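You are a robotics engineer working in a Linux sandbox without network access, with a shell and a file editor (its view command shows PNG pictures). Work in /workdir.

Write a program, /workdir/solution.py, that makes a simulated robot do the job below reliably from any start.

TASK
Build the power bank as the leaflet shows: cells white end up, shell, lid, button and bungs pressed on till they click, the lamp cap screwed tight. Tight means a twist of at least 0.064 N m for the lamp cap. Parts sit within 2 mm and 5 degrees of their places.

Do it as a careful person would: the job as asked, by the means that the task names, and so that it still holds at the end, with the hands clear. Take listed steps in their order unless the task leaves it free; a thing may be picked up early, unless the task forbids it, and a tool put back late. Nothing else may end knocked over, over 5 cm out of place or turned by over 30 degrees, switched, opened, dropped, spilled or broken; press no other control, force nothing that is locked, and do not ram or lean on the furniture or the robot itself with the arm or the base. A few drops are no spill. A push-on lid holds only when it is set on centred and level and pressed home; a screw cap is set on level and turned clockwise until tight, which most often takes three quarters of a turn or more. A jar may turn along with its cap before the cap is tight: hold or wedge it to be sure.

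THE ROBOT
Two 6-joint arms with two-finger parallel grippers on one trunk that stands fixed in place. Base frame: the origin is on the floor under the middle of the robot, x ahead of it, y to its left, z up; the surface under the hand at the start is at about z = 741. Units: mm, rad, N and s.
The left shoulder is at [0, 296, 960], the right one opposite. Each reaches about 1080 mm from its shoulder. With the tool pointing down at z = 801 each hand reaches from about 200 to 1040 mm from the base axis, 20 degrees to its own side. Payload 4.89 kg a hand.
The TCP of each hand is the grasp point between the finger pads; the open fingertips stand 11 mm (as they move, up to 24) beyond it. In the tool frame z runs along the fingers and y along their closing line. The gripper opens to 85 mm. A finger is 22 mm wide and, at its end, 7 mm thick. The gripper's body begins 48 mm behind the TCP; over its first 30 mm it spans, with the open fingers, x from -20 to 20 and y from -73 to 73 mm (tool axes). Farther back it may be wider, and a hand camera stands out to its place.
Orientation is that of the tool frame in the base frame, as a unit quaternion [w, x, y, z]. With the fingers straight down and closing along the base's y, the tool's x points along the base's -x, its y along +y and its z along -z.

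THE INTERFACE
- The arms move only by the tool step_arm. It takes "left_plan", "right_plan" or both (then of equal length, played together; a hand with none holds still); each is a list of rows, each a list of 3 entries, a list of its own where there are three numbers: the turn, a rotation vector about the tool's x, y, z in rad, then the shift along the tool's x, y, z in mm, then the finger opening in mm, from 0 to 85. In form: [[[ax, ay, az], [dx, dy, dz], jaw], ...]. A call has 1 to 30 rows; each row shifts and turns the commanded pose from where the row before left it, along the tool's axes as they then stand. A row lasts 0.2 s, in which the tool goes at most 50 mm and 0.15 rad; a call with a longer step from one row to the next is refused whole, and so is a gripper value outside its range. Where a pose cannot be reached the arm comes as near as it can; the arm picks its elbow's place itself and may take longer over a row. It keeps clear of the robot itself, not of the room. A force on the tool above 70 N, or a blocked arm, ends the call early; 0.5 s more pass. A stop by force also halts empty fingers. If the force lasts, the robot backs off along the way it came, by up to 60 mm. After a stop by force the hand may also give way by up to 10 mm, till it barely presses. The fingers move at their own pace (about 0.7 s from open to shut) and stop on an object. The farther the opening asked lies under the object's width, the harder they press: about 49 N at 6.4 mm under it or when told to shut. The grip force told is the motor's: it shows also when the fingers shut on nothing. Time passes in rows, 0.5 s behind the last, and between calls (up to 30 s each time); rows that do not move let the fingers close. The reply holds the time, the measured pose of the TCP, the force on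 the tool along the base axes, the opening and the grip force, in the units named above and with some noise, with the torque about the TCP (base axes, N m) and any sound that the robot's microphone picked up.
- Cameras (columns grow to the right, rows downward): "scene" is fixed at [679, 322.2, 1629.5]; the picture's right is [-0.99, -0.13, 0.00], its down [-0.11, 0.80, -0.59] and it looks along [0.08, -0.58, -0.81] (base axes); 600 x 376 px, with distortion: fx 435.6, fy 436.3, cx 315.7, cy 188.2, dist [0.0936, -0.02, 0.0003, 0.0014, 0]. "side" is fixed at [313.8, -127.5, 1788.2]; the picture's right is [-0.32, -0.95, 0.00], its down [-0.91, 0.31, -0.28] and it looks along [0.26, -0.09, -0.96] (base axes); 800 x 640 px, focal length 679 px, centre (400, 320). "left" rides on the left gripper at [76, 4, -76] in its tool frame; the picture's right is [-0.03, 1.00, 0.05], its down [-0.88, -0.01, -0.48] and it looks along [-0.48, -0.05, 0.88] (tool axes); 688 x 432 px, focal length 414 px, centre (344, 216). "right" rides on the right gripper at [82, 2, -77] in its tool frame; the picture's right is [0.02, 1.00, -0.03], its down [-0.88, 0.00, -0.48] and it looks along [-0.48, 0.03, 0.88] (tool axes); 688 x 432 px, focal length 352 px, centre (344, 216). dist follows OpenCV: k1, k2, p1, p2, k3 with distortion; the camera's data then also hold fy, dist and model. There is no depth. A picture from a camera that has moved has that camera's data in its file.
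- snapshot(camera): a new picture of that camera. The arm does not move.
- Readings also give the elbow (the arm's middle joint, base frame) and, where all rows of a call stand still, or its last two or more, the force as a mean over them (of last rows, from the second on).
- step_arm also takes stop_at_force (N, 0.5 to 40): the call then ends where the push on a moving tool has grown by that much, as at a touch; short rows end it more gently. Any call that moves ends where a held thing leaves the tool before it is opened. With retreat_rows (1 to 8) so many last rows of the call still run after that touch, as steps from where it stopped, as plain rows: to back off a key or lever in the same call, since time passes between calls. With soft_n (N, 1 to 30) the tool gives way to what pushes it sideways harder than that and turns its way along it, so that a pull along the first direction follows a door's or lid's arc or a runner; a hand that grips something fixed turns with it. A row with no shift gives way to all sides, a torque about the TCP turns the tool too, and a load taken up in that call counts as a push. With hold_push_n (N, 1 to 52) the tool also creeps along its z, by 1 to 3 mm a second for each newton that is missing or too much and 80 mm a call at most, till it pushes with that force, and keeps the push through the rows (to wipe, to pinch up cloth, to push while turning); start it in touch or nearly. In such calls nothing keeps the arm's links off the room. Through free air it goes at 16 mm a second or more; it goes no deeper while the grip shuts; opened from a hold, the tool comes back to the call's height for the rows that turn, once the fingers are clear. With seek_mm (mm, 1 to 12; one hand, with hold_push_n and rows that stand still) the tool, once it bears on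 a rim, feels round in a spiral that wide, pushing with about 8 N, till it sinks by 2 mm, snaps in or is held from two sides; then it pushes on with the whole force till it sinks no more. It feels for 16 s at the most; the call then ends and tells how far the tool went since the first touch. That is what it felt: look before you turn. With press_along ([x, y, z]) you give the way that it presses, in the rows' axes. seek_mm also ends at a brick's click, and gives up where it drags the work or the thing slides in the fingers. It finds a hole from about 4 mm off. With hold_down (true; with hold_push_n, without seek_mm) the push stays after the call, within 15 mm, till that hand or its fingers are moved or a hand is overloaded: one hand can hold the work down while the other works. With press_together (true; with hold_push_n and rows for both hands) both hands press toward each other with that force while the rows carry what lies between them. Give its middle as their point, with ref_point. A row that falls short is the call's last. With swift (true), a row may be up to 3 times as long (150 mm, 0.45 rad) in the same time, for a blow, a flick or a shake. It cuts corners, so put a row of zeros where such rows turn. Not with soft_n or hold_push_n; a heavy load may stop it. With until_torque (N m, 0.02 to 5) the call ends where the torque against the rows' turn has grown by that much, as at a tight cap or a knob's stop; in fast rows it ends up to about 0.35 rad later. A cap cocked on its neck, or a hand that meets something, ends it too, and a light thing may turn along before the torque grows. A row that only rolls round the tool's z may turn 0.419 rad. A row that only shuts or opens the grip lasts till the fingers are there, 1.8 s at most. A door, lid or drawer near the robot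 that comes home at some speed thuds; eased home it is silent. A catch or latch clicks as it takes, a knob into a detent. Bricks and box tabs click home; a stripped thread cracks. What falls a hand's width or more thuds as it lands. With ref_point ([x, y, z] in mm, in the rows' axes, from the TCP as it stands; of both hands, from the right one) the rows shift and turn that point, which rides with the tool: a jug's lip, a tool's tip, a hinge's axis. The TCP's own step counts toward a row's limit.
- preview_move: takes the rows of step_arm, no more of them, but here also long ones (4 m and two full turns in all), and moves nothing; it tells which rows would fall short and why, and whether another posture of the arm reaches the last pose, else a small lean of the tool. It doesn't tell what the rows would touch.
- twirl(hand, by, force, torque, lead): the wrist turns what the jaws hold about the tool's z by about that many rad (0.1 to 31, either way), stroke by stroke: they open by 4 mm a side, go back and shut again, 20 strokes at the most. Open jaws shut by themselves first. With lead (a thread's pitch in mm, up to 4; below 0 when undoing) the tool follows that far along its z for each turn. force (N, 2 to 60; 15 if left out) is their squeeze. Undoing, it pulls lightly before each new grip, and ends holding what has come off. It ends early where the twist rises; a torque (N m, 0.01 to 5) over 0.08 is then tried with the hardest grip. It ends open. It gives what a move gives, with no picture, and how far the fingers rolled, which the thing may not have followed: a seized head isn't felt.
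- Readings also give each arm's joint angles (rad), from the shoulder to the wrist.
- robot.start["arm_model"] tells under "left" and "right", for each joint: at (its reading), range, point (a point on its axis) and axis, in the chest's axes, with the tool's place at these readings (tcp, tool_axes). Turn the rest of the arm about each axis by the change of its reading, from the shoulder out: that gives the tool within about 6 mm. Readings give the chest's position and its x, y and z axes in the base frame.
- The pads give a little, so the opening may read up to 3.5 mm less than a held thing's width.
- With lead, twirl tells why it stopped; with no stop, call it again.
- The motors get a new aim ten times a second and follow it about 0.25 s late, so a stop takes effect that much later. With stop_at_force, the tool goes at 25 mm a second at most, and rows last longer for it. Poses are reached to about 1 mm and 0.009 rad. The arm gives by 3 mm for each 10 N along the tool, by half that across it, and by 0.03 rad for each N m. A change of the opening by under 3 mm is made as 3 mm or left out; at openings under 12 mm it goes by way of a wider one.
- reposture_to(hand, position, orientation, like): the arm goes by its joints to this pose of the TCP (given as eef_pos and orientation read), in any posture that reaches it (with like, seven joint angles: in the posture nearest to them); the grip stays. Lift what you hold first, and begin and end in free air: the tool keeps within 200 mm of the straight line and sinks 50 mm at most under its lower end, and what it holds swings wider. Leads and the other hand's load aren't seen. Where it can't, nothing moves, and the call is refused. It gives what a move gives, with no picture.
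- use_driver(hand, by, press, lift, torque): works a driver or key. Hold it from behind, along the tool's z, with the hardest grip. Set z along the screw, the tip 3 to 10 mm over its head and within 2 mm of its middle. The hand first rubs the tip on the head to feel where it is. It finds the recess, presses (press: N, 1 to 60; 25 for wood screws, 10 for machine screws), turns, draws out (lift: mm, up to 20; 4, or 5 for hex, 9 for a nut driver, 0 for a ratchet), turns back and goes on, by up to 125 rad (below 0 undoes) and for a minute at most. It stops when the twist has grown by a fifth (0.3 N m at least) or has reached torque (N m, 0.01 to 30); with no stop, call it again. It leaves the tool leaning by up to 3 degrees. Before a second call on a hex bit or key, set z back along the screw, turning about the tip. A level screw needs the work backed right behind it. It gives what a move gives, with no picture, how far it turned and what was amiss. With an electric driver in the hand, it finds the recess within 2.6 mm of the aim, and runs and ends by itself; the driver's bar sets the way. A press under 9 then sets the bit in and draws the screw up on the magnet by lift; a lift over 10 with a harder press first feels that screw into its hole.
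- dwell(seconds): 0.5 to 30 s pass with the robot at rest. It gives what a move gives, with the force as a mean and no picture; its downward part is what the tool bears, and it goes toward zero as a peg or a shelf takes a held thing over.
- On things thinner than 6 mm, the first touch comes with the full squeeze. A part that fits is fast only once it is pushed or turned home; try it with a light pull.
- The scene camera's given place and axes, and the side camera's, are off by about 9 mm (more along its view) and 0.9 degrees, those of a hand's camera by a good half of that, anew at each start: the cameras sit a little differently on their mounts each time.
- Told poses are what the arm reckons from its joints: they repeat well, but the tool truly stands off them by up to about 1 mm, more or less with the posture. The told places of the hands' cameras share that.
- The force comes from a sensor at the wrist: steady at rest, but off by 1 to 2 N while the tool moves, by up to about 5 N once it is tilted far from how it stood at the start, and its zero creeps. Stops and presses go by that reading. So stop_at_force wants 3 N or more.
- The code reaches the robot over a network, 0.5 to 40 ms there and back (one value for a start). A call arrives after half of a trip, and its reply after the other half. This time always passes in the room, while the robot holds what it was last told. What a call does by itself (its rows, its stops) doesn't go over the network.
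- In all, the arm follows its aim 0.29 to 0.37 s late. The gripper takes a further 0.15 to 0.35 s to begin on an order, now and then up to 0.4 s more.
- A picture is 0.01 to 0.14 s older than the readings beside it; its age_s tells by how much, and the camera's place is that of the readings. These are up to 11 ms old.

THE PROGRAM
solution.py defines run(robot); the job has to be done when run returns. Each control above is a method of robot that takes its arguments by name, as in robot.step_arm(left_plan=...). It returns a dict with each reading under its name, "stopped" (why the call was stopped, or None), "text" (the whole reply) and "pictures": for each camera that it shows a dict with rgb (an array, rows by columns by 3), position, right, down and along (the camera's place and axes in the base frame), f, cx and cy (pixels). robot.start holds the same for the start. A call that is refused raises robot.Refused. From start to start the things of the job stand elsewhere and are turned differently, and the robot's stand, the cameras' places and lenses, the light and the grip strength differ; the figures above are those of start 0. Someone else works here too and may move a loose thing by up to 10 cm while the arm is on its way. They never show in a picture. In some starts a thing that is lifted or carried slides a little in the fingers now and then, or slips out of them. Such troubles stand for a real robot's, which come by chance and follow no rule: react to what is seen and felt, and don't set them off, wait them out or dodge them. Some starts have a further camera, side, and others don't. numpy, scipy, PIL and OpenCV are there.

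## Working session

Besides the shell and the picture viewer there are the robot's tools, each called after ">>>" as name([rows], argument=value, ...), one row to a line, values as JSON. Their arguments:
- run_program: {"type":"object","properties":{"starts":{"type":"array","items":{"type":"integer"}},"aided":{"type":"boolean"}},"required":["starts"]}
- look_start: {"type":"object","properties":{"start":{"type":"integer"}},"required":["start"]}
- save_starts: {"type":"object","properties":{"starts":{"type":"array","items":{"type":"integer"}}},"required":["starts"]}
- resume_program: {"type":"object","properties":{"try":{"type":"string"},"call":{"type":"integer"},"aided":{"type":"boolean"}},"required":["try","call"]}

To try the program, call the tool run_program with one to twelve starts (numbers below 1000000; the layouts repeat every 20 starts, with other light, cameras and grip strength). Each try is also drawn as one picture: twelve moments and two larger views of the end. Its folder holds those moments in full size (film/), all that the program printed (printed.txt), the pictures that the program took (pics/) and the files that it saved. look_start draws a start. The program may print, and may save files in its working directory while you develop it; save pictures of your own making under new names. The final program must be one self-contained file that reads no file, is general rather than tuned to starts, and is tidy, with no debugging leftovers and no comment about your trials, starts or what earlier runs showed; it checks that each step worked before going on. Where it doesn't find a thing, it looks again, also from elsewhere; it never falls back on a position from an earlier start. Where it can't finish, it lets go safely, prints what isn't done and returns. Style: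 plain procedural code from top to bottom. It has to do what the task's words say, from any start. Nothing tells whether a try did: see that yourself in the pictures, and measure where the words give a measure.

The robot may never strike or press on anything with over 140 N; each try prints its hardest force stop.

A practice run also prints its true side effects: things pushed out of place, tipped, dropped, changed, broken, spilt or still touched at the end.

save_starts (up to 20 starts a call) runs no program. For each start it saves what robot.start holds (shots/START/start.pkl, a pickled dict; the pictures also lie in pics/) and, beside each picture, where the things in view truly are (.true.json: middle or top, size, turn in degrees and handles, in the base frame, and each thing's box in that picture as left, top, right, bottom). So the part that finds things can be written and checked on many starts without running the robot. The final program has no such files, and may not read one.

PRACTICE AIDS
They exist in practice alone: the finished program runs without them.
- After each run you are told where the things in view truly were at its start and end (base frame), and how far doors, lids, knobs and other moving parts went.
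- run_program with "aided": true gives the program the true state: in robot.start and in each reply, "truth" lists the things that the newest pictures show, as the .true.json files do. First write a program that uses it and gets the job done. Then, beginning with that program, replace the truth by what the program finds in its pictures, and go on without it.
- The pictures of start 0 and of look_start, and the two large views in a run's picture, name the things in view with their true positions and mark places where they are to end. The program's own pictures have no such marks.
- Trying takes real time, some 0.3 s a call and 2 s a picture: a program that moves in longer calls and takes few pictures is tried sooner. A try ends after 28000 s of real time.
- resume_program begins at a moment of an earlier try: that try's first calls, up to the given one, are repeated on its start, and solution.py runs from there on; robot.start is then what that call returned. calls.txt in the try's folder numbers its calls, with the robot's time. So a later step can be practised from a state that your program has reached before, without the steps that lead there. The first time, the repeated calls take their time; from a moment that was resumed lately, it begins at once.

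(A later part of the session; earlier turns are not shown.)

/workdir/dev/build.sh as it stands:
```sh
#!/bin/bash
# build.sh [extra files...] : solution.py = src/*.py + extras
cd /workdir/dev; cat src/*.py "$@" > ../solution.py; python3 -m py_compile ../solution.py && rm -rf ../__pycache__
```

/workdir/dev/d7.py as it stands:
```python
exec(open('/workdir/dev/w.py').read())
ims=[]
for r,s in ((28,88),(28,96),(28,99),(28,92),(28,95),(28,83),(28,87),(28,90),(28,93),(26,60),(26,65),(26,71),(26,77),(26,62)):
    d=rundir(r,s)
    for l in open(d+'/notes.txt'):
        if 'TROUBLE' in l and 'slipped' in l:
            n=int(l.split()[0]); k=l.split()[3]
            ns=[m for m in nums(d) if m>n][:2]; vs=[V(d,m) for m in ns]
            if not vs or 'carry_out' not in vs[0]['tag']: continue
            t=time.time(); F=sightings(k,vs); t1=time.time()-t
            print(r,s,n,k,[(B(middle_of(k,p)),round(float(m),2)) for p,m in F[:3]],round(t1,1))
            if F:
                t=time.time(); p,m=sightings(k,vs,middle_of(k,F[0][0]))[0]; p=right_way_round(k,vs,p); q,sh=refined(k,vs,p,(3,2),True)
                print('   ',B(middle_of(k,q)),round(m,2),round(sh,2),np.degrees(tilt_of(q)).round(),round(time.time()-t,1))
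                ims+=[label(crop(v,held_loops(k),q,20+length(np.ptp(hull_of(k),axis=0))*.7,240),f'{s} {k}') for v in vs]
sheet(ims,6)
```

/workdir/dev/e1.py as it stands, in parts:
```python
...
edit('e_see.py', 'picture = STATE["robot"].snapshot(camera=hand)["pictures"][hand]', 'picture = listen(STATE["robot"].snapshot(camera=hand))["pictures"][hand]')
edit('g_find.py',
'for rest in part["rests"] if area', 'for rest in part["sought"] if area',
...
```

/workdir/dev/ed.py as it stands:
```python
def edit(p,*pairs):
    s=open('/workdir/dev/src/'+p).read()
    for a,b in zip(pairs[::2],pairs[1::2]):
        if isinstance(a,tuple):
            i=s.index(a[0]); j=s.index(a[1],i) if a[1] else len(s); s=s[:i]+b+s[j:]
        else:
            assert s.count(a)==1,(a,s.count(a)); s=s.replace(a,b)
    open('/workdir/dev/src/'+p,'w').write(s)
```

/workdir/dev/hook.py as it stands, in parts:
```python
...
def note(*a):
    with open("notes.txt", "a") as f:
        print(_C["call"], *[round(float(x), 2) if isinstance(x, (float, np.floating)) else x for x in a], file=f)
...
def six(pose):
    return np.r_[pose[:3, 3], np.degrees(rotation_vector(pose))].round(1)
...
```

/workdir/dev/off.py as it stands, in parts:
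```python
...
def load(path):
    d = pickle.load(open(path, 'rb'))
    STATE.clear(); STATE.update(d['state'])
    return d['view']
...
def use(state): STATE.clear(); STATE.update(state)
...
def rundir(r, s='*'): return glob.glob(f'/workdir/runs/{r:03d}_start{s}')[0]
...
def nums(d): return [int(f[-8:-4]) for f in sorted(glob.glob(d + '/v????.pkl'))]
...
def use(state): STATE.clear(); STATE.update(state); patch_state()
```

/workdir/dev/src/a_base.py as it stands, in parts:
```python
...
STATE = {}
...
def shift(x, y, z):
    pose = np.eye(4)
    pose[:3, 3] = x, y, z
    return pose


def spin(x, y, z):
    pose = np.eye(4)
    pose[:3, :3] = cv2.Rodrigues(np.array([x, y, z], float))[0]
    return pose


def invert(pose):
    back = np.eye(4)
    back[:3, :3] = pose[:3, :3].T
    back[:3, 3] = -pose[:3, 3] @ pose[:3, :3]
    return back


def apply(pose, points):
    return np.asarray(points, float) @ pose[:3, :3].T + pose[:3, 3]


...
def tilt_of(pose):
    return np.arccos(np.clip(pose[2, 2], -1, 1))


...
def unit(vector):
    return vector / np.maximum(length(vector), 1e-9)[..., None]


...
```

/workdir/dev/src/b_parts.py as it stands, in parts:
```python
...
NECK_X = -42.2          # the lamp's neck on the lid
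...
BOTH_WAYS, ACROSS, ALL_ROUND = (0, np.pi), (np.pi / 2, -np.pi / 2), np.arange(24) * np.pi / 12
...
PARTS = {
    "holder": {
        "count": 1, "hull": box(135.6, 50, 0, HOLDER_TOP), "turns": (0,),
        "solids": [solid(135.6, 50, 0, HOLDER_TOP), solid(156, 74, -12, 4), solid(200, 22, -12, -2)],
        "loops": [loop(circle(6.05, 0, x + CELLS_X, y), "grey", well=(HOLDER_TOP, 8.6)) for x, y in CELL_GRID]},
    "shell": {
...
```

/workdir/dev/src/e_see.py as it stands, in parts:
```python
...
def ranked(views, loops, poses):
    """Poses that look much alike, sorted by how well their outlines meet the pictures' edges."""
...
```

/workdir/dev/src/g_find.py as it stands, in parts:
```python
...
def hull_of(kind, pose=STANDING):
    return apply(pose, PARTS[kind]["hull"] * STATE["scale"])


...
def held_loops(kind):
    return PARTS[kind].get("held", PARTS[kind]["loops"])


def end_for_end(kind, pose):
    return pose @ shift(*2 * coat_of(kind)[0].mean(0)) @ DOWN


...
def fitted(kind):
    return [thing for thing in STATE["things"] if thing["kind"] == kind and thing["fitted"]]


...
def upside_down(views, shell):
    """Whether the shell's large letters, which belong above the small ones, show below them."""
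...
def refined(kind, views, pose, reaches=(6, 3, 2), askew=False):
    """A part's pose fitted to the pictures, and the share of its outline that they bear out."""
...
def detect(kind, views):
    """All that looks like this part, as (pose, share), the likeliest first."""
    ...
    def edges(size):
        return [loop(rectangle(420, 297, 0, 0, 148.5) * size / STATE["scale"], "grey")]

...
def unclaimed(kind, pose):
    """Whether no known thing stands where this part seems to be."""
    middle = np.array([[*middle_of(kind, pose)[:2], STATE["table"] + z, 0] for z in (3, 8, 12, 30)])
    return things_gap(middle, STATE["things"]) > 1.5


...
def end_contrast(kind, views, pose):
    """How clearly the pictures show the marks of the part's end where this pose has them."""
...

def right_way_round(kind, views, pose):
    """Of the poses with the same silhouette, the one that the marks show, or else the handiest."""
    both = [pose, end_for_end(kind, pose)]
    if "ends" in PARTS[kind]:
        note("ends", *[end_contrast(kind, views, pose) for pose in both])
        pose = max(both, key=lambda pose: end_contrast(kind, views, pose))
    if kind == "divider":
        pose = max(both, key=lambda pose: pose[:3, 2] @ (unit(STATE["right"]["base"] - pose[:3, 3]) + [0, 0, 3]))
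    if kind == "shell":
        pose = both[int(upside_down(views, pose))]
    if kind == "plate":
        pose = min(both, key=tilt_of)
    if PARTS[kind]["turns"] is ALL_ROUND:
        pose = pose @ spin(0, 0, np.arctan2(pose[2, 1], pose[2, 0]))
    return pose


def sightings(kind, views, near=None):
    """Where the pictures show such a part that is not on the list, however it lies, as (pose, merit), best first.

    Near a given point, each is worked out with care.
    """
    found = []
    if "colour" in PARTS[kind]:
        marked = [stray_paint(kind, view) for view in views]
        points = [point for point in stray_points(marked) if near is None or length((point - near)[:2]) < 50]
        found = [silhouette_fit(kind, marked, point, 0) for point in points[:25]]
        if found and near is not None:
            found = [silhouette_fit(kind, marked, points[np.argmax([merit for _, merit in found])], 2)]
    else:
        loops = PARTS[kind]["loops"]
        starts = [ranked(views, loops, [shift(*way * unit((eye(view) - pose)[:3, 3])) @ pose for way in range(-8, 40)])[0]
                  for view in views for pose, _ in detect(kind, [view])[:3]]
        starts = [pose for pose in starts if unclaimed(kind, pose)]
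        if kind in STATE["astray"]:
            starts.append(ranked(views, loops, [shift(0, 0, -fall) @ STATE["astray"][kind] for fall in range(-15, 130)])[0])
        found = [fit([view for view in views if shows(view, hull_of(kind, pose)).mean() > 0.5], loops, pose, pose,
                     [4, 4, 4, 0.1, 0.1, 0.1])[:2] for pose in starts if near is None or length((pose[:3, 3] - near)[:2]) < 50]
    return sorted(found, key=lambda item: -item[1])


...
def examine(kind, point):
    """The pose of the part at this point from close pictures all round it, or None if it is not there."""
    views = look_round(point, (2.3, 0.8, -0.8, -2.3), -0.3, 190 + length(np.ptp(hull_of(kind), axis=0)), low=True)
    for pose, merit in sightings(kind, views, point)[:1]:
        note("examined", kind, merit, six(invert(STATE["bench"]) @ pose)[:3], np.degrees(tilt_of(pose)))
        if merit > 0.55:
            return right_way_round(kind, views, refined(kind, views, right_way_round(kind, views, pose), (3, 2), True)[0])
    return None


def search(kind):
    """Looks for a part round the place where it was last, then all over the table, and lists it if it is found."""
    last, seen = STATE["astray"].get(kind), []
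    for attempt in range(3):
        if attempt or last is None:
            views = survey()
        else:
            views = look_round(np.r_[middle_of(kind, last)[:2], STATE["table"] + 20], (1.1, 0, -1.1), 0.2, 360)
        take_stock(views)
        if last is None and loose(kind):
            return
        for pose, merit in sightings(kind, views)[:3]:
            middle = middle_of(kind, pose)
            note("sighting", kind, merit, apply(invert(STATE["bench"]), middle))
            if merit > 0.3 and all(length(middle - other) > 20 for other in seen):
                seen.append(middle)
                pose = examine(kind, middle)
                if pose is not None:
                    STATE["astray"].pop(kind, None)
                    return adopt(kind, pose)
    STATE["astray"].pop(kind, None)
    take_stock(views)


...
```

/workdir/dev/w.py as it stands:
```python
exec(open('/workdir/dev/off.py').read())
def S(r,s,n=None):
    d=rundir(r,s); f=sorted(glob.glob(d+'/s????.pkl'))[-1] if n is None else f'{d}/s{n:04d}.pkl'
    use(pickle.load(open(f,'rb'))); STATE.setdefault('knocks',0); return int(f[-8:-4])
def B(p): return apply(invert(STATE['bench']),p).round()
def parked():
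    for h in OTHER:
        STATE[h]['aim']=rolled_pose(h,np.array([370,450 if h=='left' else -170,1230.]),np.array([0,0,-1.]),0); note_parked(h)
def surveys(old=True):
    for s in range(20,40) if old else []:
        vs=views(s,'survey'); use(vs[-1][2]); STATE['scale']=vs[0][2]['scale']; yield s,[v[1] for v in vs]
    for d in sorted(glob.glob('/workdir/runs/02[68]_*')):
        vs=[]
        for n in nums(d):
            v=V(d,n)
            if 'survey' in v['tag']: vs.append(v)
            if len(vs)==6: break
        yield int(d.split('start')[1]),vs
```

View /workdir/dev/v.png

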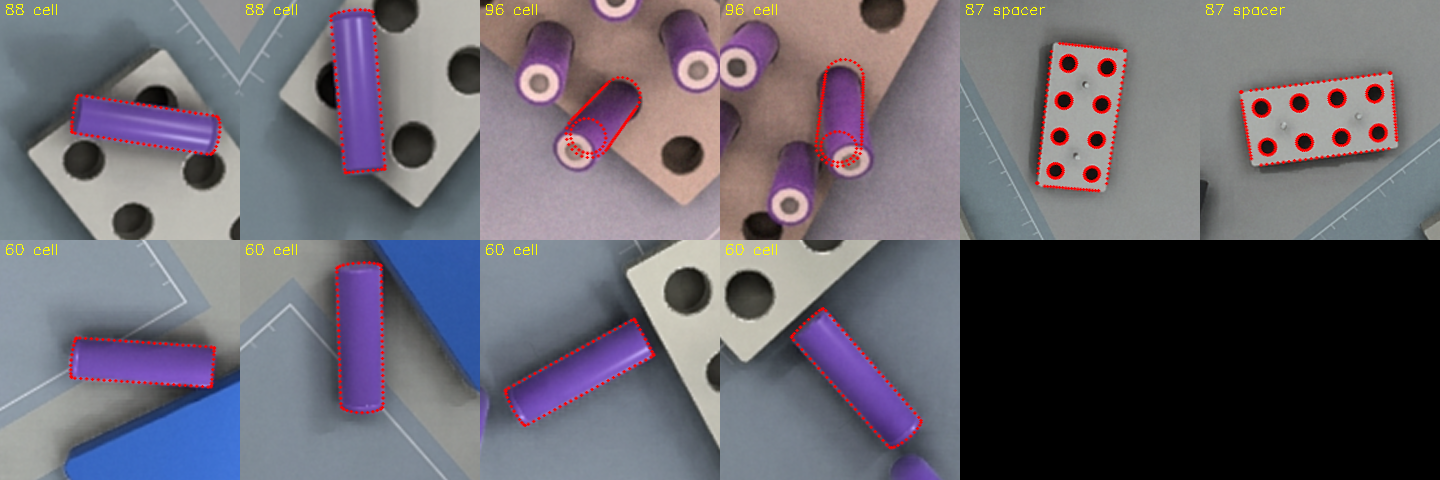

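```bash
cd /workdir/dev; python3 - <<'E'
from ed import edit
edit('g_find.py',
('def right_way_round','def sightings'),'''def right_way_round(kind, views, pose):
    """Of the poses with this silhouette, the one that the marks show, or else the handiest, fitted to the edges."""
    ways = np.linspace(-0.2, 0.2, 27) * np.ptp(hull_of(kind)[:, 2])
    both = [ranked(views, held_loops(kind), [end @ shift(0, 0, way) for way in ways])[0]
            for end in (pose, end_for_end(kind, pose))]
    both = [refined(kind, views, end, (5, 3, 2), askew=True)[0] for end in both]
    pose = both[kind == "shell" and bool(upside_down(views, both[0]))]
    if "ends" in PARTS[kind]:
        note("ends", *[end_contrast(kind, views, pose) for pose in both])
        pose = max(both, key=lambda pose: end_contrast(kind, views, pose))
    if kind == "divider":
        pose = max(both, key=lambda pose: pose[:3, 2] @ (unit(STATE["right"]["base"] - pose[:3, 3]) + [0, 0, 3]))
    if kind == "plate":
        pose = min(both, key=tilt_of)
    if PARTS[kind]["turns"] is ALL_ROUND:
        pose = pose @ spin(0, 0, np.arctan2(pose[2, 1], pose[2, 0]))
    return pose


''',
('''        note("examined"''','''def search'''),'''        pose = right_way_round(kind, views, pose)
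        share = refined(kind, views, pose, (2,), askew=True)[1]
        note("examined", kind, merit, share, six(invert(STATE["bench"]) @ pose)[:3], np.degrees(tilt_of(pose)))
        if merit + share > 1:
            return pose
    return None


''',
'''        for pose, merit in sightings(kind, views)[:3]:
''','''        standing = [(pose, share) for pose, share in detect(kind, views) if unclaimed(kind, pose)]
        for pose, merit in sorted(sightings(kind, views)[:3] + standing[:2], key=lambda item: -item[1]):
''')
E
sed -i 's/q,sh=refined(k,vs,p,(3,2),True)/q,sh=refined(k,vs,p,(2,),True)/' d7.py; python3 d7.py; ./build.sh hook.py
```

```text
28 88 254 cell [(array([-221.,  -62.,   10.]), 0.81)] 0.1
ends 0.0 0.0
    [-216.  -60.   23.] 0.93 0.77 90.0 0.4
28 96 123 cell [(array([-248.,  -46.,   33.]), 0.56)] 0.1
ends 0.0 0.0
    [-246.  -49.   40.] 0.64 0.43 14.0 0.4
28 87 331 spacer [(array([-149., -166.,    5.]), 1.0), (array([-149., -166.,    5.]), 1.0)] 0.3
    [-149. -166.    5.] 1.0 1.0 0.0 0.4
26 60 78 cell [(array([-352.,  -79.,   10.]), 0.91)] 0.1
ends 0.0 0.0
    [-352.  -79.   10.] 0.96 0.99 92.0 0.4
26 60 126 cell [(array([-131.,  -62.,   10.]), 0.9), (array([-343.,  -68.,   11.]), 0.7)] 0.1
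ends 0.0 0.0
    [-131.  -61.   10.] 0.97 0.91 91.0 0.4
```

>>> run_program(starts=[88,96,99,93], aided=true)

```text
start 88: the program ran to its end; ended at 3245 s after 1741 calls; force stops 0; side effects: none; picture: runs/029_start88/film.png
truly, at the start (base frame, mm): purple cell middle [492.0, 132.0, 769.0], turned -62.0 degrees; purple cell middle [727.0, 173.0, 773.0], turned -170.0 degrees; purple cell middle [687.0, 136.0, 773.0], turned 14.0 degrees; purple cell middle [727.0, 136.0, 773.0], turned -81.0 degrees; purple cell middle [687.0, 99.0, 773.0], turned -151.0 degrees; purple cell middle [726.0, 98.0, 773.0], turned 125.0 degrees; purple cell middle [668.0, -6.0, 769.0], turned -156.0 degrees; purple cell middle [671.0, -143.0, 769.0], turned -123.0 degrees; fibre divider middle [850.0, 47.0, 772.0], turned -113.0 degrees; charging board middle [834.0, 9.0, 777.0], turned -113.0 degrees; cell spacer middle [845.0, -138.0, 756.0], turned 95.0 degrees; contact plate middle [831.0, 161.0, 744.0], turned 166.0 degrees; case shell middle [938.0, -462.0, 765.0], turned 121.0 degrees; case lid middle [769.0, -329.0, 747.0], turned -171.0 degrees; lamp cap middle [655.0, -320.0, 746.0], turned 13.0 degrees; button cap middle [597.0, -186.0, 744.0], turned -101.0 degrees
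truly, at the end (base frame, mm): purple cell middle [770.0, -103.0, 781.0], turned -106.0 degrees; purple cell middle [770.0, -126.0, 781.0], turned 115.0 degrees; purple cell middle [746.0, -173.0, 781.0], turned 42.0 degrees; purple cell middle [745.0, -150.0, 781.0], turned -49.0 degrees; purple cell middle [770.0, -173.0, 781.0], turned 134.0 degrees; purple cell middle [770.0, -150.0, 781.0], turned 51.0 degrees; purple cell middle [746.0, -126.0, 781.0], turned -111.0 degrees; purple cell middle [746.0, -103.0, 781.0], turned -123.0 degrees; fibre divider middle [759.0, -190.0, 779.0], turned -90.0 degrees; charging board middle [759.0, -205.0, 784.0], turned -90.0 degrees; cell spacer middle [758.0, -138.0, 811.0], turned 91.0 degrees; contact plate middle [758.0, -137.0, 818.0], turned 91.0 degrees; case shell middle [758.0, -154.0, 788.0], turned -90.0 degrees; case lid middle [758.0, -154.0, 828.0], turned -90.0 degrees; lamp cap middle [758.0, -115.0, 838.0], turned -94.0 degrees; button cap middle [758.0, -159.0, 836.0], turned -93.0 degrees
the plate is no longer between the fingers
the shell could not be reached, as the fingers met something
the shell could not be reached, as the fingers met something
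the bung slipped out of the fingers
the bung lies where no hand gets at it
the bung could not be fitted
not done: bung

start 96: the program ran to its end; ended at 1155 s after 627 calls; force stops 0; side effects: none; picture: runs/029_start96/film.png
truly, at the start (base frame, mm): purple cell middle [585.0, 81.0, 768.0], turned 88.0 degrees; purple cell middle [669.0, 216.0, 772.0], turned -74.0 degrees; purple cell middle [634.0, 170.0, 772.0], turned -2.0 degrees; purple cell middle [675.0, 177.0, 772.0], turned 59.0 degrees; purple cell middle [640.0, 131.0, 772.0], turned 46.0 degrees; purple cell middle [682.0, 138.0, 772.0], turned -15.0 degrees; purple cell middle [647.0, 92.0, 772.0], turned 138.0 degrees; purple cell middle [913.0, -144.0, 768.0], turned -81.0 degrees; fibre divider middle [857.0, 87.0, 771.0], turned -74.0 degrees; charging board middle [868.0, 46.0, 776.0], turned -74.0 degrees; cell spacer middle [848.0, -54.0, 755.0], turned 106.0 degrees; contact plate middle [836.0, 179.0, 741.0], turned -101.0 degrees; case shell middle [989.0, -366.0, 763.0], turned 158.0 degrees; case lid middle [828.0, -261.0, 745.0], turned -78.0 degrees; lamp cap middle [650.0, -180.0, 744.0], turned 119.0 degrees; button cap middle [923.0, -278.0, 741.0], turned 89.0 degrees
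truly, at the end (base frame, mm): purple cell middle [745.0, -13.0, 780.0], turned 81.0 degrees; purple cell middle [749.0, -37.0, 780.0], turned -36.0 degrees; purple cell middle [777.0, -57.0, 780.0], turned -83.0 degrees; purple cell middle [774.0, -33.0, 780.0], turned -22.0 degrees; purple cell middle [756.0, -86.0, 780.0], turned 85.0 degrees; purple cell middle [752.0, -61.0, 780.0], turned 38.0 degrees; purple cell middle [781.0, -82.0, 780.0], turned 72.0 degrees; purple cell middle [770.0, -8.0, 780.0], turned -88.0 degrees; fibre divider middle [771.0, -103.0, 779.0], turned -81.0 degrees; charging board middle [774.0, -121.0, 784.0], turned -81.0 degrees; cell spacer middle [763.0, -47.0, 812.0], turned 99.0 degrees; contact plate middle [764.0, -47.0, 819.0], turned 98.0 degrees; case shell middle [766.0, -64.0, 788.0], turned 99.0 degrees; case lid middle [766.0, -64.0, 830.0], turned -82.0 degrees; lamp cap middle [760.0, -23.0, 841.0], turned 86.0 degrees; button cap middle [766.0, -69.0, 838.0], turned 119.0 degrees
the power bank is built

start 99: the program ran to its end; ended at 3258 s after 2705 calls; force stops 0; side effects: none; picture: runs/029_start99/film.png
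truly, at the start (base frame, mm): purple cell middle [725.0, 8.0, 774.0], turned -38.0 degrees; purple cell middle [613.0, -54.0, 779.0], turned -51.0 degrees; purple cell middle [579.0, -103.0, 779.0], turned 52.0 degrees; purple cell middle [622.0, -95.0, 779.0], turned -143.0 degrees; purple cell middle [587.0, -144.0, 779.0], turned 141.0 degrees; purple cell middle [630.0, -136.0, 779.0], turned -133.0 degrees; purple cell middle [533.0, -336.0, 774.0], turned 170.0 degrees; purple cell middle [651.0, -495.0, 774.0], turned 72.0 degrees; fibre divider middle [776.0, -142.0, 777.0], turned -62.0 degrees; charging board middle [798.0, -182.0, 783.0], turned -62.0 degrees; cell spacer middle [933.0, -113.0, 749.0], turned -47.0 degrees; contact plate middle [815.0, -399.0, 755.0], turned 76.0 degrees; case shell middle [815.0, -704.0, 769.0], turned 46.0 degrees; case lid middle [460.0, -411.0, 749.0], turned -138.0 degrees; lamp cap middle [626.0, -288.0, 748.0], turned 83.0 degrees; button cap middle [687.0, -533.0, 746.0], turned -58.0 degrees
truly, at the end (base frame, mm): purple cell middle [683.0, -311.0, 788.0], turned -3.0 degrees; purple cell middle [709.0, -318.0, 788.0], turned -138.0 degrees; purple cell middle [677.0, -337.0, 789.0], turned 67.0 degrees; purple cell middle [670.0, -362.0, 790.0], turned -124.0 degrees; purple cell middle [703.0, -343.0, 789.0], turned 65.0 degrees; purple cell middle [697.0, -369.0, 791.0], turned 155.0 degrees; purple cell middle [715.0, -293.0, 787.0], turned 155.0 degrees; purple cell middle [689.0, -286.0, 787.0], turned 87.0 degrees; fibre divider middle [679.0, -382.0, 790.0], turned 76.0 degrees; charging board middle [675.0, -400.0, 796.0], turned 76.0 degrees; cell spacer middle [693.0, -326.0, 823.0], turned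 76.0 degrees; contact plate middle [693.0, -325.0, 830.0], turned 76.0 degrees; case shell middle [688.0, -345.0, 798.0], turned 76.0 degrees; case lid middle [689.0, -344.0, 842.0], turned -104.0 degrees; lamp cap middle [699.0, -301.0, 852.0], turned -143.0 degrees; button cap middle [688.0, -348.0, 851.0], turned -39.0 degrees
the plate slipped out of the fingers
no free way for the left hand
the bung does not go in
the bung does not go in
the bung does not go in
the bung does not go in
the bung does not go in
the bung does not go in
the bung slipped out of the fingers
the bung does not go in
the bung does not go in
the bung does not go in
the bung does not go in
the bung does not go in
the bung could not be fitted
not done: bung

start 93: the program ran to its end; ended at 3327 s after 2329 calls; force stops 0; side effects: none; picture: runs/029_start93/film.png
truly, at the start (base frame, mm): purple cell middle [563.0, 159.0, 784.0], turned -113.0 degrees; purple cell middle [694.0, 278.0, 788.0], turned 154.0 degrees; purple cell middle [666.0, 222.0, 788.0], turned -88.0 degrees; purple cell middle [709.0, 237.0, 788.0], turned 28.0 degrees; purple cell middle [681.0, 181.0, 788.0], turned 132.0 degrees; purple cell middle [724.0, 197.0, 788.0], turned -99.0 degrees; purple cell middle [696.0, 141.0, 788.0], turned -103.0 degrees; purple cell middle [858.0, 111.0, 784.0], turned 76.0 degrees; fibre divider middle [800.0, 222.0, 787.0], turned -71.0 degrees; charging board middle [816.0, 178.0, 793.0], turned -71.0 degrees; cell spacer middle [872.0, 368.0, 758.0], turned -177.0 degrees; contact plate middle [909.0, -5.0, 765.0], turned -53.0 degrees; case shell middle [1078.0, -283.0, 779.0], turned -144.0 degrees; case lid middle [901.0, -337.0, 758.0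], turned -101.0 degrees; lamp cap middle [930.0, -155.0, 757.0], turned 45.0 degrees; button cap middle [740.0, -88.0, 754.0], turned -153.0 degrees
truly, at the end (base frame, mm): purple cell middle [752.0, 47.0, 798.0], turned -130.0 degrees; purple cell middle [792.0, 1.0, 800.0], turned 81.0 degrees; purple cell middle [780.0, 53.0, 798.0], turned -132.0 degrees; purple cell middle [799.0, -25.0, 801.0], turned -32.0 degrees; purple cell middle [759.0, 21.0, 799.0], turned 162.0 degrees; purple cell middle [771.0, -32.0, 801.0], turned -56.0 degrees; purple cell middle [786.0, 27.0, 799.0], turned -158.0 degrees; purple cell middle [765.0, -6.0, 800.0], turned 137.0 degrees; fibre divider middle [790.0, -49.0, 800.0], turned -77.0 degrees; charging board middle [794.0, -63.0, 806.0], turned -77.0 degrees; cell spacer middle [776.0, 12.0, 834.0], turned -77.0 degrees; contact plate middle [775.0, 13.0, 842.0], turned -76.0 degrees; case shell middle [780.0, -7.0, 808.0], turned -77.0 degrees; case lid middle [780.0, -5.0, 854.0], turned -76.0 degrees; lamp cap middle [769.0, 39.0, 864.0], turned 166.0 degrees; button cap middle [781.0, -10.0, 863.0], turned -161.0 degrees
the shell is not where it was seen
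the bung does not go in
the bung does not go in
the bung does not go in
the bung does not go in
the bung does not go in
the bung does not go in
the bung does not go in
the bung does not go in
the bung lies where no hand gets at it
the bung lies where no hand gets at it
the bung lies where no hand gets at it
the bung lies where no hand gets at it
the bung lies where no hand gets at it
the bung lies where no hand gets at it
the bung lies where no hand gets at it
the bung lies where no hand gets at it
the bung lies where no hand gets at it
the bung lies where no hand gets at it
the bung lies where no hand gets at it
the bung lies where no hand gets at it
the bung could not be fitted
not done: bung
```

```bash
cd /workdir/dev; cat > tr.py <<'E'
# tr.py run start : truth of the assembly at each inspect
exec(open('/workdir/dev/w.py').read())
d=rundir(int(sys.argv[1]),sys.argv[2]); last=None
for n in nums(d):
    D=pickle.load(open(f'{d}/v{n:04d}.pkl','rb')); use(D['state'])
    if not D['truth'] or 'bench' not in STATE or len(fitted('cell'))<8: continue
    out={}
    for t in D['truth']:
        p=apply(invert(STATE['bench']),t['centre'])
        if abs(p[0])<80 and abs(p[1])<30 and t['name'] in ('case shell','case lid','cell spacer','lamp cap','button cap'): out[t['name'].split()[-1][:3]+t['name'][0]]=(np.round(p,1).tolist(),round(np.ptp(t['foot_top_z']),1))
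    key={k:v for k,v in out.items() if last is None or last.get(k)!=v}
    if key: print(n,D['tag'][:30],key)
    last={**(last or {}),**out}
E
python3 tr.py 29 99 | head -40; python3 -c "
import pickle;print(pickle.load(open('/workdir/runs/029_start99/v0004.pkl','rb'))['truth'][:1])"; grep -n -A45 " cap right" ../runs/029_start99/notes.txt | cut -d- -f2- | cut -c1-120
```

```text
364 look_in_hand/lower/fit_part {'spac': ([-18.4, -0.9, 129.9], np.float64(17.0))}
376 close_looks/inspect/fit_part {'spac': ([-17.6, 0.3, 80.9], np.float64(17.0))}
515 look_in_hand/lower/fit_part {'shec': ([-1.3, 1.0, 164.9], np.float64(85.0))}
529 close_looks/inspect/fit_part {'shec': ([-0.1, 0.3, 54.9], np.float64(84.0))}
546 look_in_hand/lower/fit_part {'lidc': ([-0.1, 0.3, 132.9], np.float64(18.0))}
556 close_looks/inspect/fit_part {'lidc': ([-0.1, 0.3, 98.9], np.float64(18.0))}
577 look_in_hand/lower/fit_part {'capb': ([3.8, 1.2, 138.9], np.float64(11.0))}
592 close_looks/inspect/fit_part {'spac': ([-18.8, 1.1, 80.9], np.float64(17.0)), 'shec': ([-0.4, 1.2, 54.9], np.float64(84.0)), 'lidc': ([-0.4, 1.2, 98.9], np.float64(18.0)), 'capb': ([5.0, 0.4, 107.9], np.float64(11.0))}
613 look_in_hand/lower/fit_part {'capl': ([-44.3, 0.3, 151.9], np.float64(16.0))}
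625 close_looks/inspect/screw_home {'spac': ([-17.6, 0.3, 80.9], np.float64(17.0)), 'shec': ([-0.1, 0.3, 54.9], np.float64(84.0)), 'lidc': ([-0.1, 0.3, 98.9], np.float64(18.0)), 'capl': ([-43.3, 0.6, 110.9], np.float64(16.0)), 'capb': ([5.9, 0.6, 107.9], np.float64(11.0))}
655 look_in_hand/lower/fit_part {'spac': ([-13.3, -0.7, 90.9], np.float64(40.0)), 'shec': ([11.3, -0.2, 69.9], np.float64(115.0)), 'lidc': ([2.0, -0.3, 113.9], np.float64(51.0)), 'capl': ([-44.1, -0.6, 114.9], np.float64(24.0)), 'capb': ([4.2, -0.8, 123.9], np.float64(15.0))}
705 close_looks/inspect/fit_part {'spac': ([-17.6, 0.3, 80.9], np.float64(17.0)), 'shec': ([0.8, 0.5, 54.9], np.float64(84.0)), 'lidc': ([0.8, 0.5, 98.9], np.float64(18.0)), 'capl': ([-43.3, 0.6, 110.9], np.float64(16.0)), 'capb': ([5.9, 0.6, 107.9], np.float64(11.0))}
740 look_in_hand/lower/fit_part {'spac': ([-4.3, 0.3, 82.9], np.float64(20.0)), 'shec': ([15.2, 0.7, 57.9], np.float64(89.0)), 'lidc': ([13.2, 0.3, 101.9], np.float64(24.0)), 'capl': ([-30.9, 0.3, 111.9], np.float64(18.0)), 'capb': ([18.3, 0.4, 110.9], np.float64(11.0))}
792 look_in_hand/lower/fit_part {'spac': ([-4.7, 2.3, 82.9], np.float64(20.0)), 'shec': ([14.9, 1.7, 57.9], np.float64(89.0)), 'lidc': ([12.8, 2.2, 101.9], np.float64(24.0)), 'capl': ([-31.2, 1.3, 111.9], np.float64(18.0)), 'capb': ([18.1, 1.4, 110.9], np.float64(11.0))}
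884 look_in_hand/lower/set_down {'shec': ([14.7, 2.7, 57.9], np.float64(89.0)), 'lidc': ([13.7, 2.4, 101.9], np.float64(24.0)), 'capl': ([-31.4, 2.3, 111.9], np.float64(18.0)), 'capb': ([17.8, 2.4, 110.9], np.float64(11.0))}
920 look_in_hand/lower/fit_part {'spac': ([-4.9, 3.3, 82.9], np.float64(20.0)), 'lidc': ([13.5, 3.4, 101.9], np.float64(24.0))}
972 look_in_hand/lower/fit_part {'spac': ([-4.0, 3.5, 82.9], np.float64(20.0)), 'shec': ([15.7, 2.9, 57.9], np.float64(89.0)), 'capl': ([-30.4, 2.5, 111.9], np.float64(18.0)), 'capb': ([18.6, 3.6, 110.9], np.float64(11.0))}
1064 look_in_hand/lower/set_down {'spac': ([-4.9, 3.3, 82.9], np.float64(20.0))}
1335 look_in_hand/lower/fit_part {'shec': ([14.7, 2.7, 57.9], np.float64(89.0))}
1427 look_in_hand/lower/set_down {'shec': ([15.7, 2.9, 57.9], np.float64(89.0)), 'capl': ([-30.6, 3.5, 111.9], np.float64(18.0))}
1462 look_in_hand/lower/fit_part {'shec': ([15.5, 3.9, 57.9], np.float64(89.0))}
1514 look_in_hand/lower/fit_part {'shec': ([14.5, 3.6, 57.9], np.float64(89.0))}
1606 look_in_hand/lower/set_down {'shec': ([15.5, 3.9, 57.9], np.float64(89.0))}
1640 look_in_hand/lower/fit_part {'shec': ([14.5, 3.6, 57.9], np.float64(89.0))}
1784 look_in_hand/lower/set_down {'shec': ([14.7, 2.7, 57.9], np.float64(89.0))}
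1825 look_in_hand/lower/fit_part {'shec': ([14.5, 3.6, 57.9], np.float64(89.0))}
1969 look_in_hand/lower/set_down {'spac': ([-5.2, 4.2, 82.9], np.float64(20.0)), 'capb': ([17.6, 3.3, 110.9], np.float64(11.0))}
2064 look_in_hand/lower/fit_part {'capl': ([-30.9, 4.5, 111.9], np.float64(18.0))}
2188 look_in_hand/lower/fit_part {'lidc': ([13.3, 4.4, 101.9], np.float64(24.0))}
2240 look_in_hand/lower/fit_part {'capl': ([-31.8, 4.2, 111.9], np.float64(18.0))}
2332 look_in_hand/lower/set_down {'capl': ([-30.9, 4.5, 111.9], np.float64(18.0))}
2416 look_in_hand/lower/fit_part {'capl': ([-31.8, 4.2, 111.9], np.float64(18.0))}
2505 look_in_hand/lower/set_down {'capb': ([17.4, 4.3, 110.9], np.float64(11.0))}
2692 look_in_hand/lower/set_down {'capl': ([-30.9, 4.5, 111.9], np.float64(18.0))}
[{'name': 'purple cell', 'centre': [725.0, 8.0, 774.0], 'size': [19.0, 19.0, 68.0], 'yaw': -38.0, 'tilt': 0, 'foot_top_z': [740.0, 808.0]}]
0.3  0.2  0.   0.   0. ] z 0.04
609 last look 0.72
610 grip -0.13 [0.3, -0.4, -0.1]
613 in hand 0.66 0.69 [-0.   0.  -0.2  0. ] 
621 down 0 0 -0.94 None
622 twirl 16.55 the twist at the wrist rose to the torque asked for []
627 SEEN cap 0.96 [-0.3 -0.4 -1.3  0.   0.   0.1]
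631 bung right 0 0 cost 0.78 share 1.0 [ 0.1 -0.2  0.4  0.   0.  -1. ] z 1.21
642 last look 0.92
643 grip -0.01 [0.3, -0.1, 0.1]
646 in hand 0.71 0.86 [-0.   0.  -0.3 -0. ] 
650 down 0 0 5.6 None
651 press 15 [-1.0, -2.9, 15.1] [ 0.2  0.1 -1.8] []
655 in hand 0.64 0.79 [-0.   0.  -0.6  0. ] 
660 down 0 0 5.79 None
661 press 15 [-0.5, -1.7, 11.9] [ 0.5  0.1 -1.3] []
667 down 0 1 4.84 None
668 press 15 [-0.2, -0.4, 11.8] [ 0.1 -0.3 -0.5] []
678 down 0 -1 7.51 None
685 down 1 0 5.31 None
686 press 15 [-1.5, -5.4, 14.5] [ 0.1 -0.3 -2.4] []
696 down -1 0 3.68 None
697 press 15 [-4.0, 0.7, 14.3] [ 0.3 -0.3 -1.4] []
698 press 22 [-2.0, 1.1, 21.6] [-0.3  0.  -0.1] []
699 press 28 [-0.9, 1.3, 27.7] [-0.3 -0.2  0. ] []
700 press 34 [1.2, 1.9, 34.6] [-0.4  0.1 -2.6] ['snap']
700 in -0.24
707 SEEN bung 0.97 [ 0.9 -0.6  1.4 -0.  -0.  -1. ]
711 bung right 0 0 cost 0.8 share 1.0 [-0.3  0.1  0.3  0.   0.  -2.6] z 1.08
722 last look 0.89
723 grip -0.01 [-0.3, -0.6, 0.7]
726 in hand 0.86 0.79 [ 0.   0.  -0.9 -0. ] 
735 down 0 0 5.09 None
736 press 15 [-1.2, -1.9, 14.0] [-0.1 -0.2 -0.9] []
740 in hand 0.79 0.71 [ 0.   0.  -0.9  0. ] 
749 down 0 0 9.39 None
759 down 0 1 9.01 None
769 down 0 -1 9.11 None
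779 down 1 0 8.92 None
789 down -1 0 8.92 None
792 in hand 0.79 0.71 [ 0.  -0.  -1.2  0. ] 
801 down 0 0 9.01 None
811 down 1 1 8.92 None
821 down -1 -1 9.02 None
831 down 1 -1 9.01 None
841 down -1 1 8.82 None
```

View /workdir/runs/029_start99/film.png

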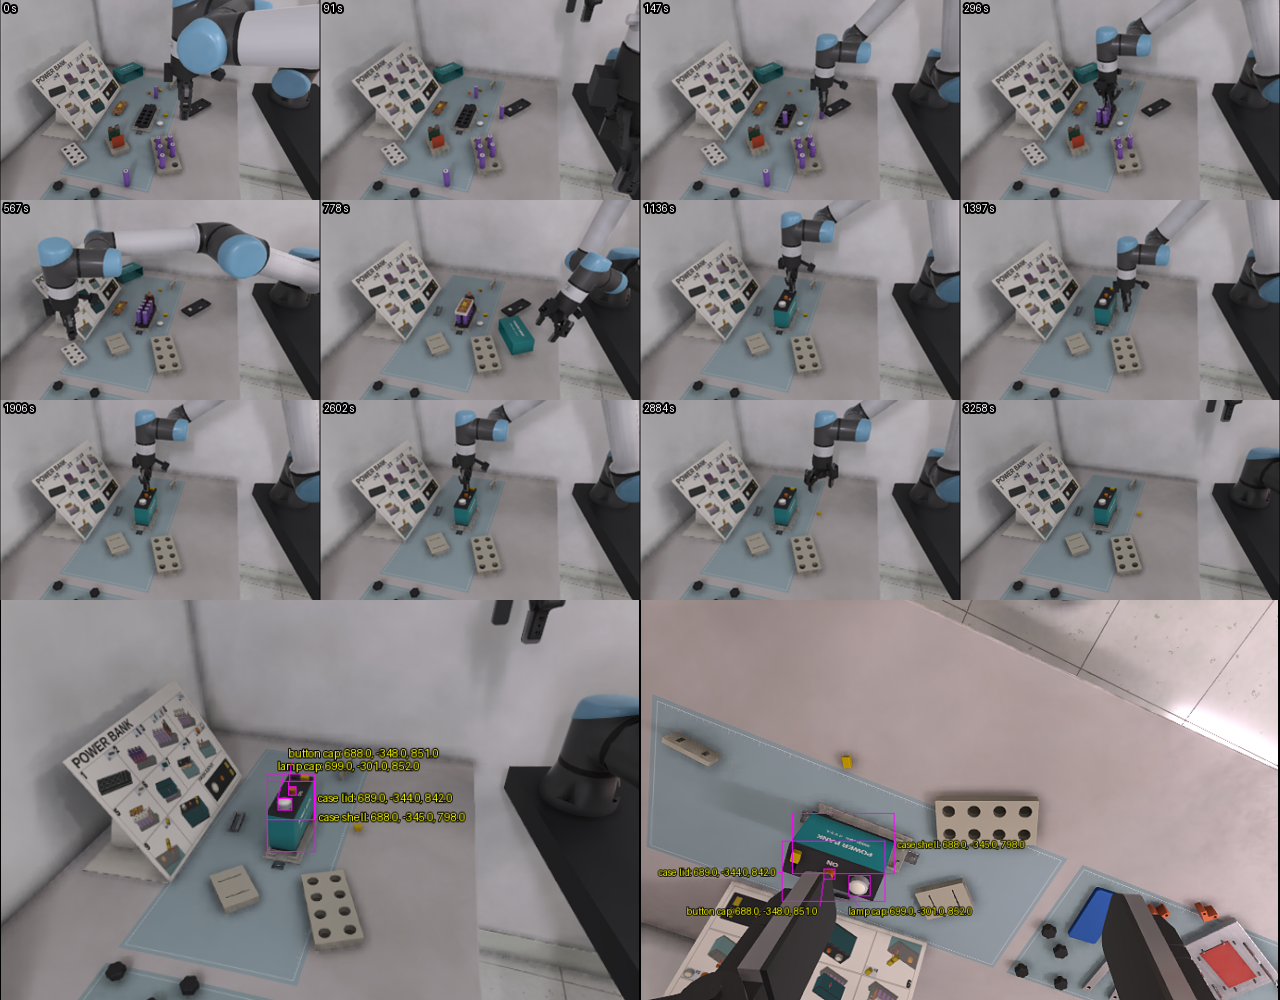

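```bash
cd /workdir/dev; cat > st3.py <<'E'
exec(open('/workdir/dev/w.py').read())
import collections
R=collections.defaultdict(list)
for d in sorted(sum([glob.glob(f'/workdir/runs/{int(a):03d}_*') for a in sys.argv[1:]],[])):
    use(pickle.load(open(sorted(glob.glob(d+'/v????.pkl'))[-1],'rb'))['state'])
    H=fitted('holder')[0]['pose']
    if not fitted('lid'): continue
    s=STATE['scale']; L=apply(invert(H),fitted('lid')[0]['pose'][:3,3])[:2]; Sh=apply(invert(H),fitted('shell')[0]['pose'][:3,3])[:2]
    R['shell'].append(np.r_[Sh,Sh-L]); R['lid'].append(np.r_[L,0,0])
    for k,n in (('button',(4.5,0)),('cap',(NECK_X,0)),('bung',(55.6,-12))):
        if fitted(k):
            p=apply(invert(H),fitted(k)[0]['pose'][:3,3])[:2]-np.multiply(n,s); R[k].append(np.r_[p,p-L])
for k,v in R.items(): print(k,len(v),np.mean(v,0),np.std(v,0))
E
python3 st3.py 26 28 29; grep -E "TROUBLE|sighting|examined|ends|free|shell|bung|plate" ../runs/029_start88/notes.txt | cut -c1-150 | head -60
```

```text
shell 15 [ 0.12  0.2  -0.21 -0.01] [0.36 0.28 0.43 0.33]
lid 15 [0.32 0.21 0.   0.  ] [0.51 0.37 0.   0.  ]
button 14 [ 0.26 -0.11 -0.1  -0.28] [0.32 0.24 0.62 0.39]
cap 13 [ 0.35  0.26 -0.    0.09] [0.39 0.33 0.5  0.46]
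bung 12 [ 0.52 -0.18  0.22 -0.4 ] [0.41 0.45 0.49 0.47]
372 plate right 0.5 0 cost 5.79 share 1.0 [-0.7 -0.6 -0.3  0.   0.  -0.1] z -0.39
385 TROUBLE the plate is no longer between the fingers None None
392 sighting plate 0.93 [-267.89  121.52    0.96]
401 examined plate 0.82 0.89 [-267.6  121.3    1.1] 1.15
405 plate right 0.5 0 cost 6.03 share 1.0 [-0.7 -0.2 -0.5  0.   0.  -0.1] z -0.5
429 SEEN plate 0.99 [ 0.  -0.4 -0.9  0.  -0.   0.2]
431 free 96 [-0.    0.03  0.04  0.1 ]
435 shell right -0.2 0 cost 17.05 share 0.81 [ 0.2 -0.3  0.   0.   0.   0. ] z 24.82
456 free 96 [-0.    0.03  0.08  0.08]
460 shell right 0.9 5 cost 8.46 share 0.86 [-0.6 -0.6 -1.7 -0.   0.3  0. ] z 25.16
472 TROUBLE the shell could not be reached, as the fingers met something None None
479 sighting shell 0.9 [ -76.25 -209.83   22.52]
488 examined shell 0.81 0.61 [ -38.4 -210.    26.1] 90.97
490 free 96 [0.   0.03 0.04 0.09]
494 shell right 0.9 5 cost 9.02 share 0.9 [ 0.6  0.5 -1.2  1.1 -0.8 -0.7] z 25.68
506 TROUBLE the shell could not be reached, as the fingers met something None None
513 sighting shell 0.92 [ -73.9  -209.2    22.46]
522 examined shell 0.8 0.63 [ -35.9 -209.9   26. ] 90.44
524 free 96 [-0.    0.03  0.05  0.1 ]
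528 shell right -0.9 0 cost 10.57 share 0.9 [ 1.8  2.5 -1.1  1.6 -0.6 -0.3] z 23.49
560 sighting shell 0.91 [ -79.27 -207.99   37.22]
569 examined shell 0.79 0.68 [ -79.3 -208.5    0.7] 0.36
573 shell right 0 0 cost 1.3 share 0.93 [-0.5 -0.7 -0.9  0.   0.   0.1] z -0.86
599 SEEN shell 0.67 [-0.2 -0.4 -0.5  0.   0.  -0.1]
730 bung right -0.2 0 cost 2.73 share 1.0 [-0.2 -0.4  0.4  0.   0.  -0.1] z 0.61
741 TROUBLE the bung slipped out of the fingers stopped in row 13 (right hand): the held thing left the tool; the commanded pose is now the measured o
748 sighting bung 0.85 [144.81 -23.54   9.  ]
756 examined bung 0.9 0.76 [139.  -23.9   6. ] 90.62
758 free 48 [0. 0. 0. 0.]
762 bung right -0.45 0 cost 4.84 share 0.89 [-0.4 -0.2  0.5  0.   0.  -4.6] z 0.59
790 bung right 0 0 cost 1.57 share 1.0 [-0.  -0.8  1.3  0.  -0.  -0.4] z 1.27
820 SEEN bung 1.0 [ 0.8 -1.1  0.8  0.   0.  -0.7]
822 free 432 [-0. -0.  0.  0.]
826 bung right 0 0 cost 17.57 share 1.0 [ 0.6  0.5 -0.2  0.9 -3.5  3.2] z 5.38
854 sighting bung 0.86 [ -80.3  -199.47   10.  ]
863 examined bung 0.9 0.76 [ -83.9 -194.     6. ] 88.78
865 free 432 [0.19 0.2  0.2  0.2 ]
869 bung right 0 0 cost 18.6 share 1.0 [ 0.3  0.3  0.1  0.  -0.3  5.6] z 5.63
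977 sighting bung 0.87 [ -43.45 -221.16   10.  ]
986 examined bung 0.9 0.79 [ -47.1 -215.4    5.8] 90.25
988 free 432 [0.02 0.04 0.05 0.06]
992 bung right 0 0 cost 17.36 share 1.0 [-0.3 -0.3  0.1 -0.6  1.6  3.5] z 5.53
1117 sighting bung 0.87 [ -85.17 -182.98   10.  ]
1126 examined bung 0.91 0.71 [ -88.7 -177.7    6.1] 89.1
1128 free 432 [0.14 0.14 0.15 0.16]
1132 bung right 0 0 cost 17.44 share 1.0 [ 0.   0.1  0.2  0.7 -0.5  1.5] z 6.07
1153 sighting bung 0.88 [ -69.2  -222.06   10.  ]
1162 examined bung 0.9 0.8 [ -72.4 -216.6    6.1] 88.81
1164 free 432 [0.12 0.13 0.14 0.15]
1168 bung right 0 0 cost 18.15 share 1.0 [ 0.1 -0.1  0.4  0.1 -0.7  5.4] z 5.97
1194 sighting bung 0.86 [ -22.53 -195.27   10.  ]
1203 examined bung 0.9 0.72 [ -25.8 -189.2    5.7] 89.11
1205 free 432 [-0.  0.  0.  0.]
1209 bung right 0 0 cost 18.53 share 1.0 [-0.7 -0.   0.2  1.3  1.   5.7] z 5.04
1323 sighting bung 0.88 [ -80.96 -194.23   10.  ]
1332 examined bung 0.91 0.77 [ -84.3 -188.5    5.9] 88.83
1334 free 432 [0.18 0.19 0.19 0.2 ]
1338 bung right 0 0 cost 17.65 share 1.0 [ 0.3 -0.1  0.1  0.  -0.7  3.3] z 5.6
1356 sighting bung 0.93 [82.68 65.67  7.49]
1364 sighting bung 0.87 [ -56.82 -228.23   10.  ]
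```

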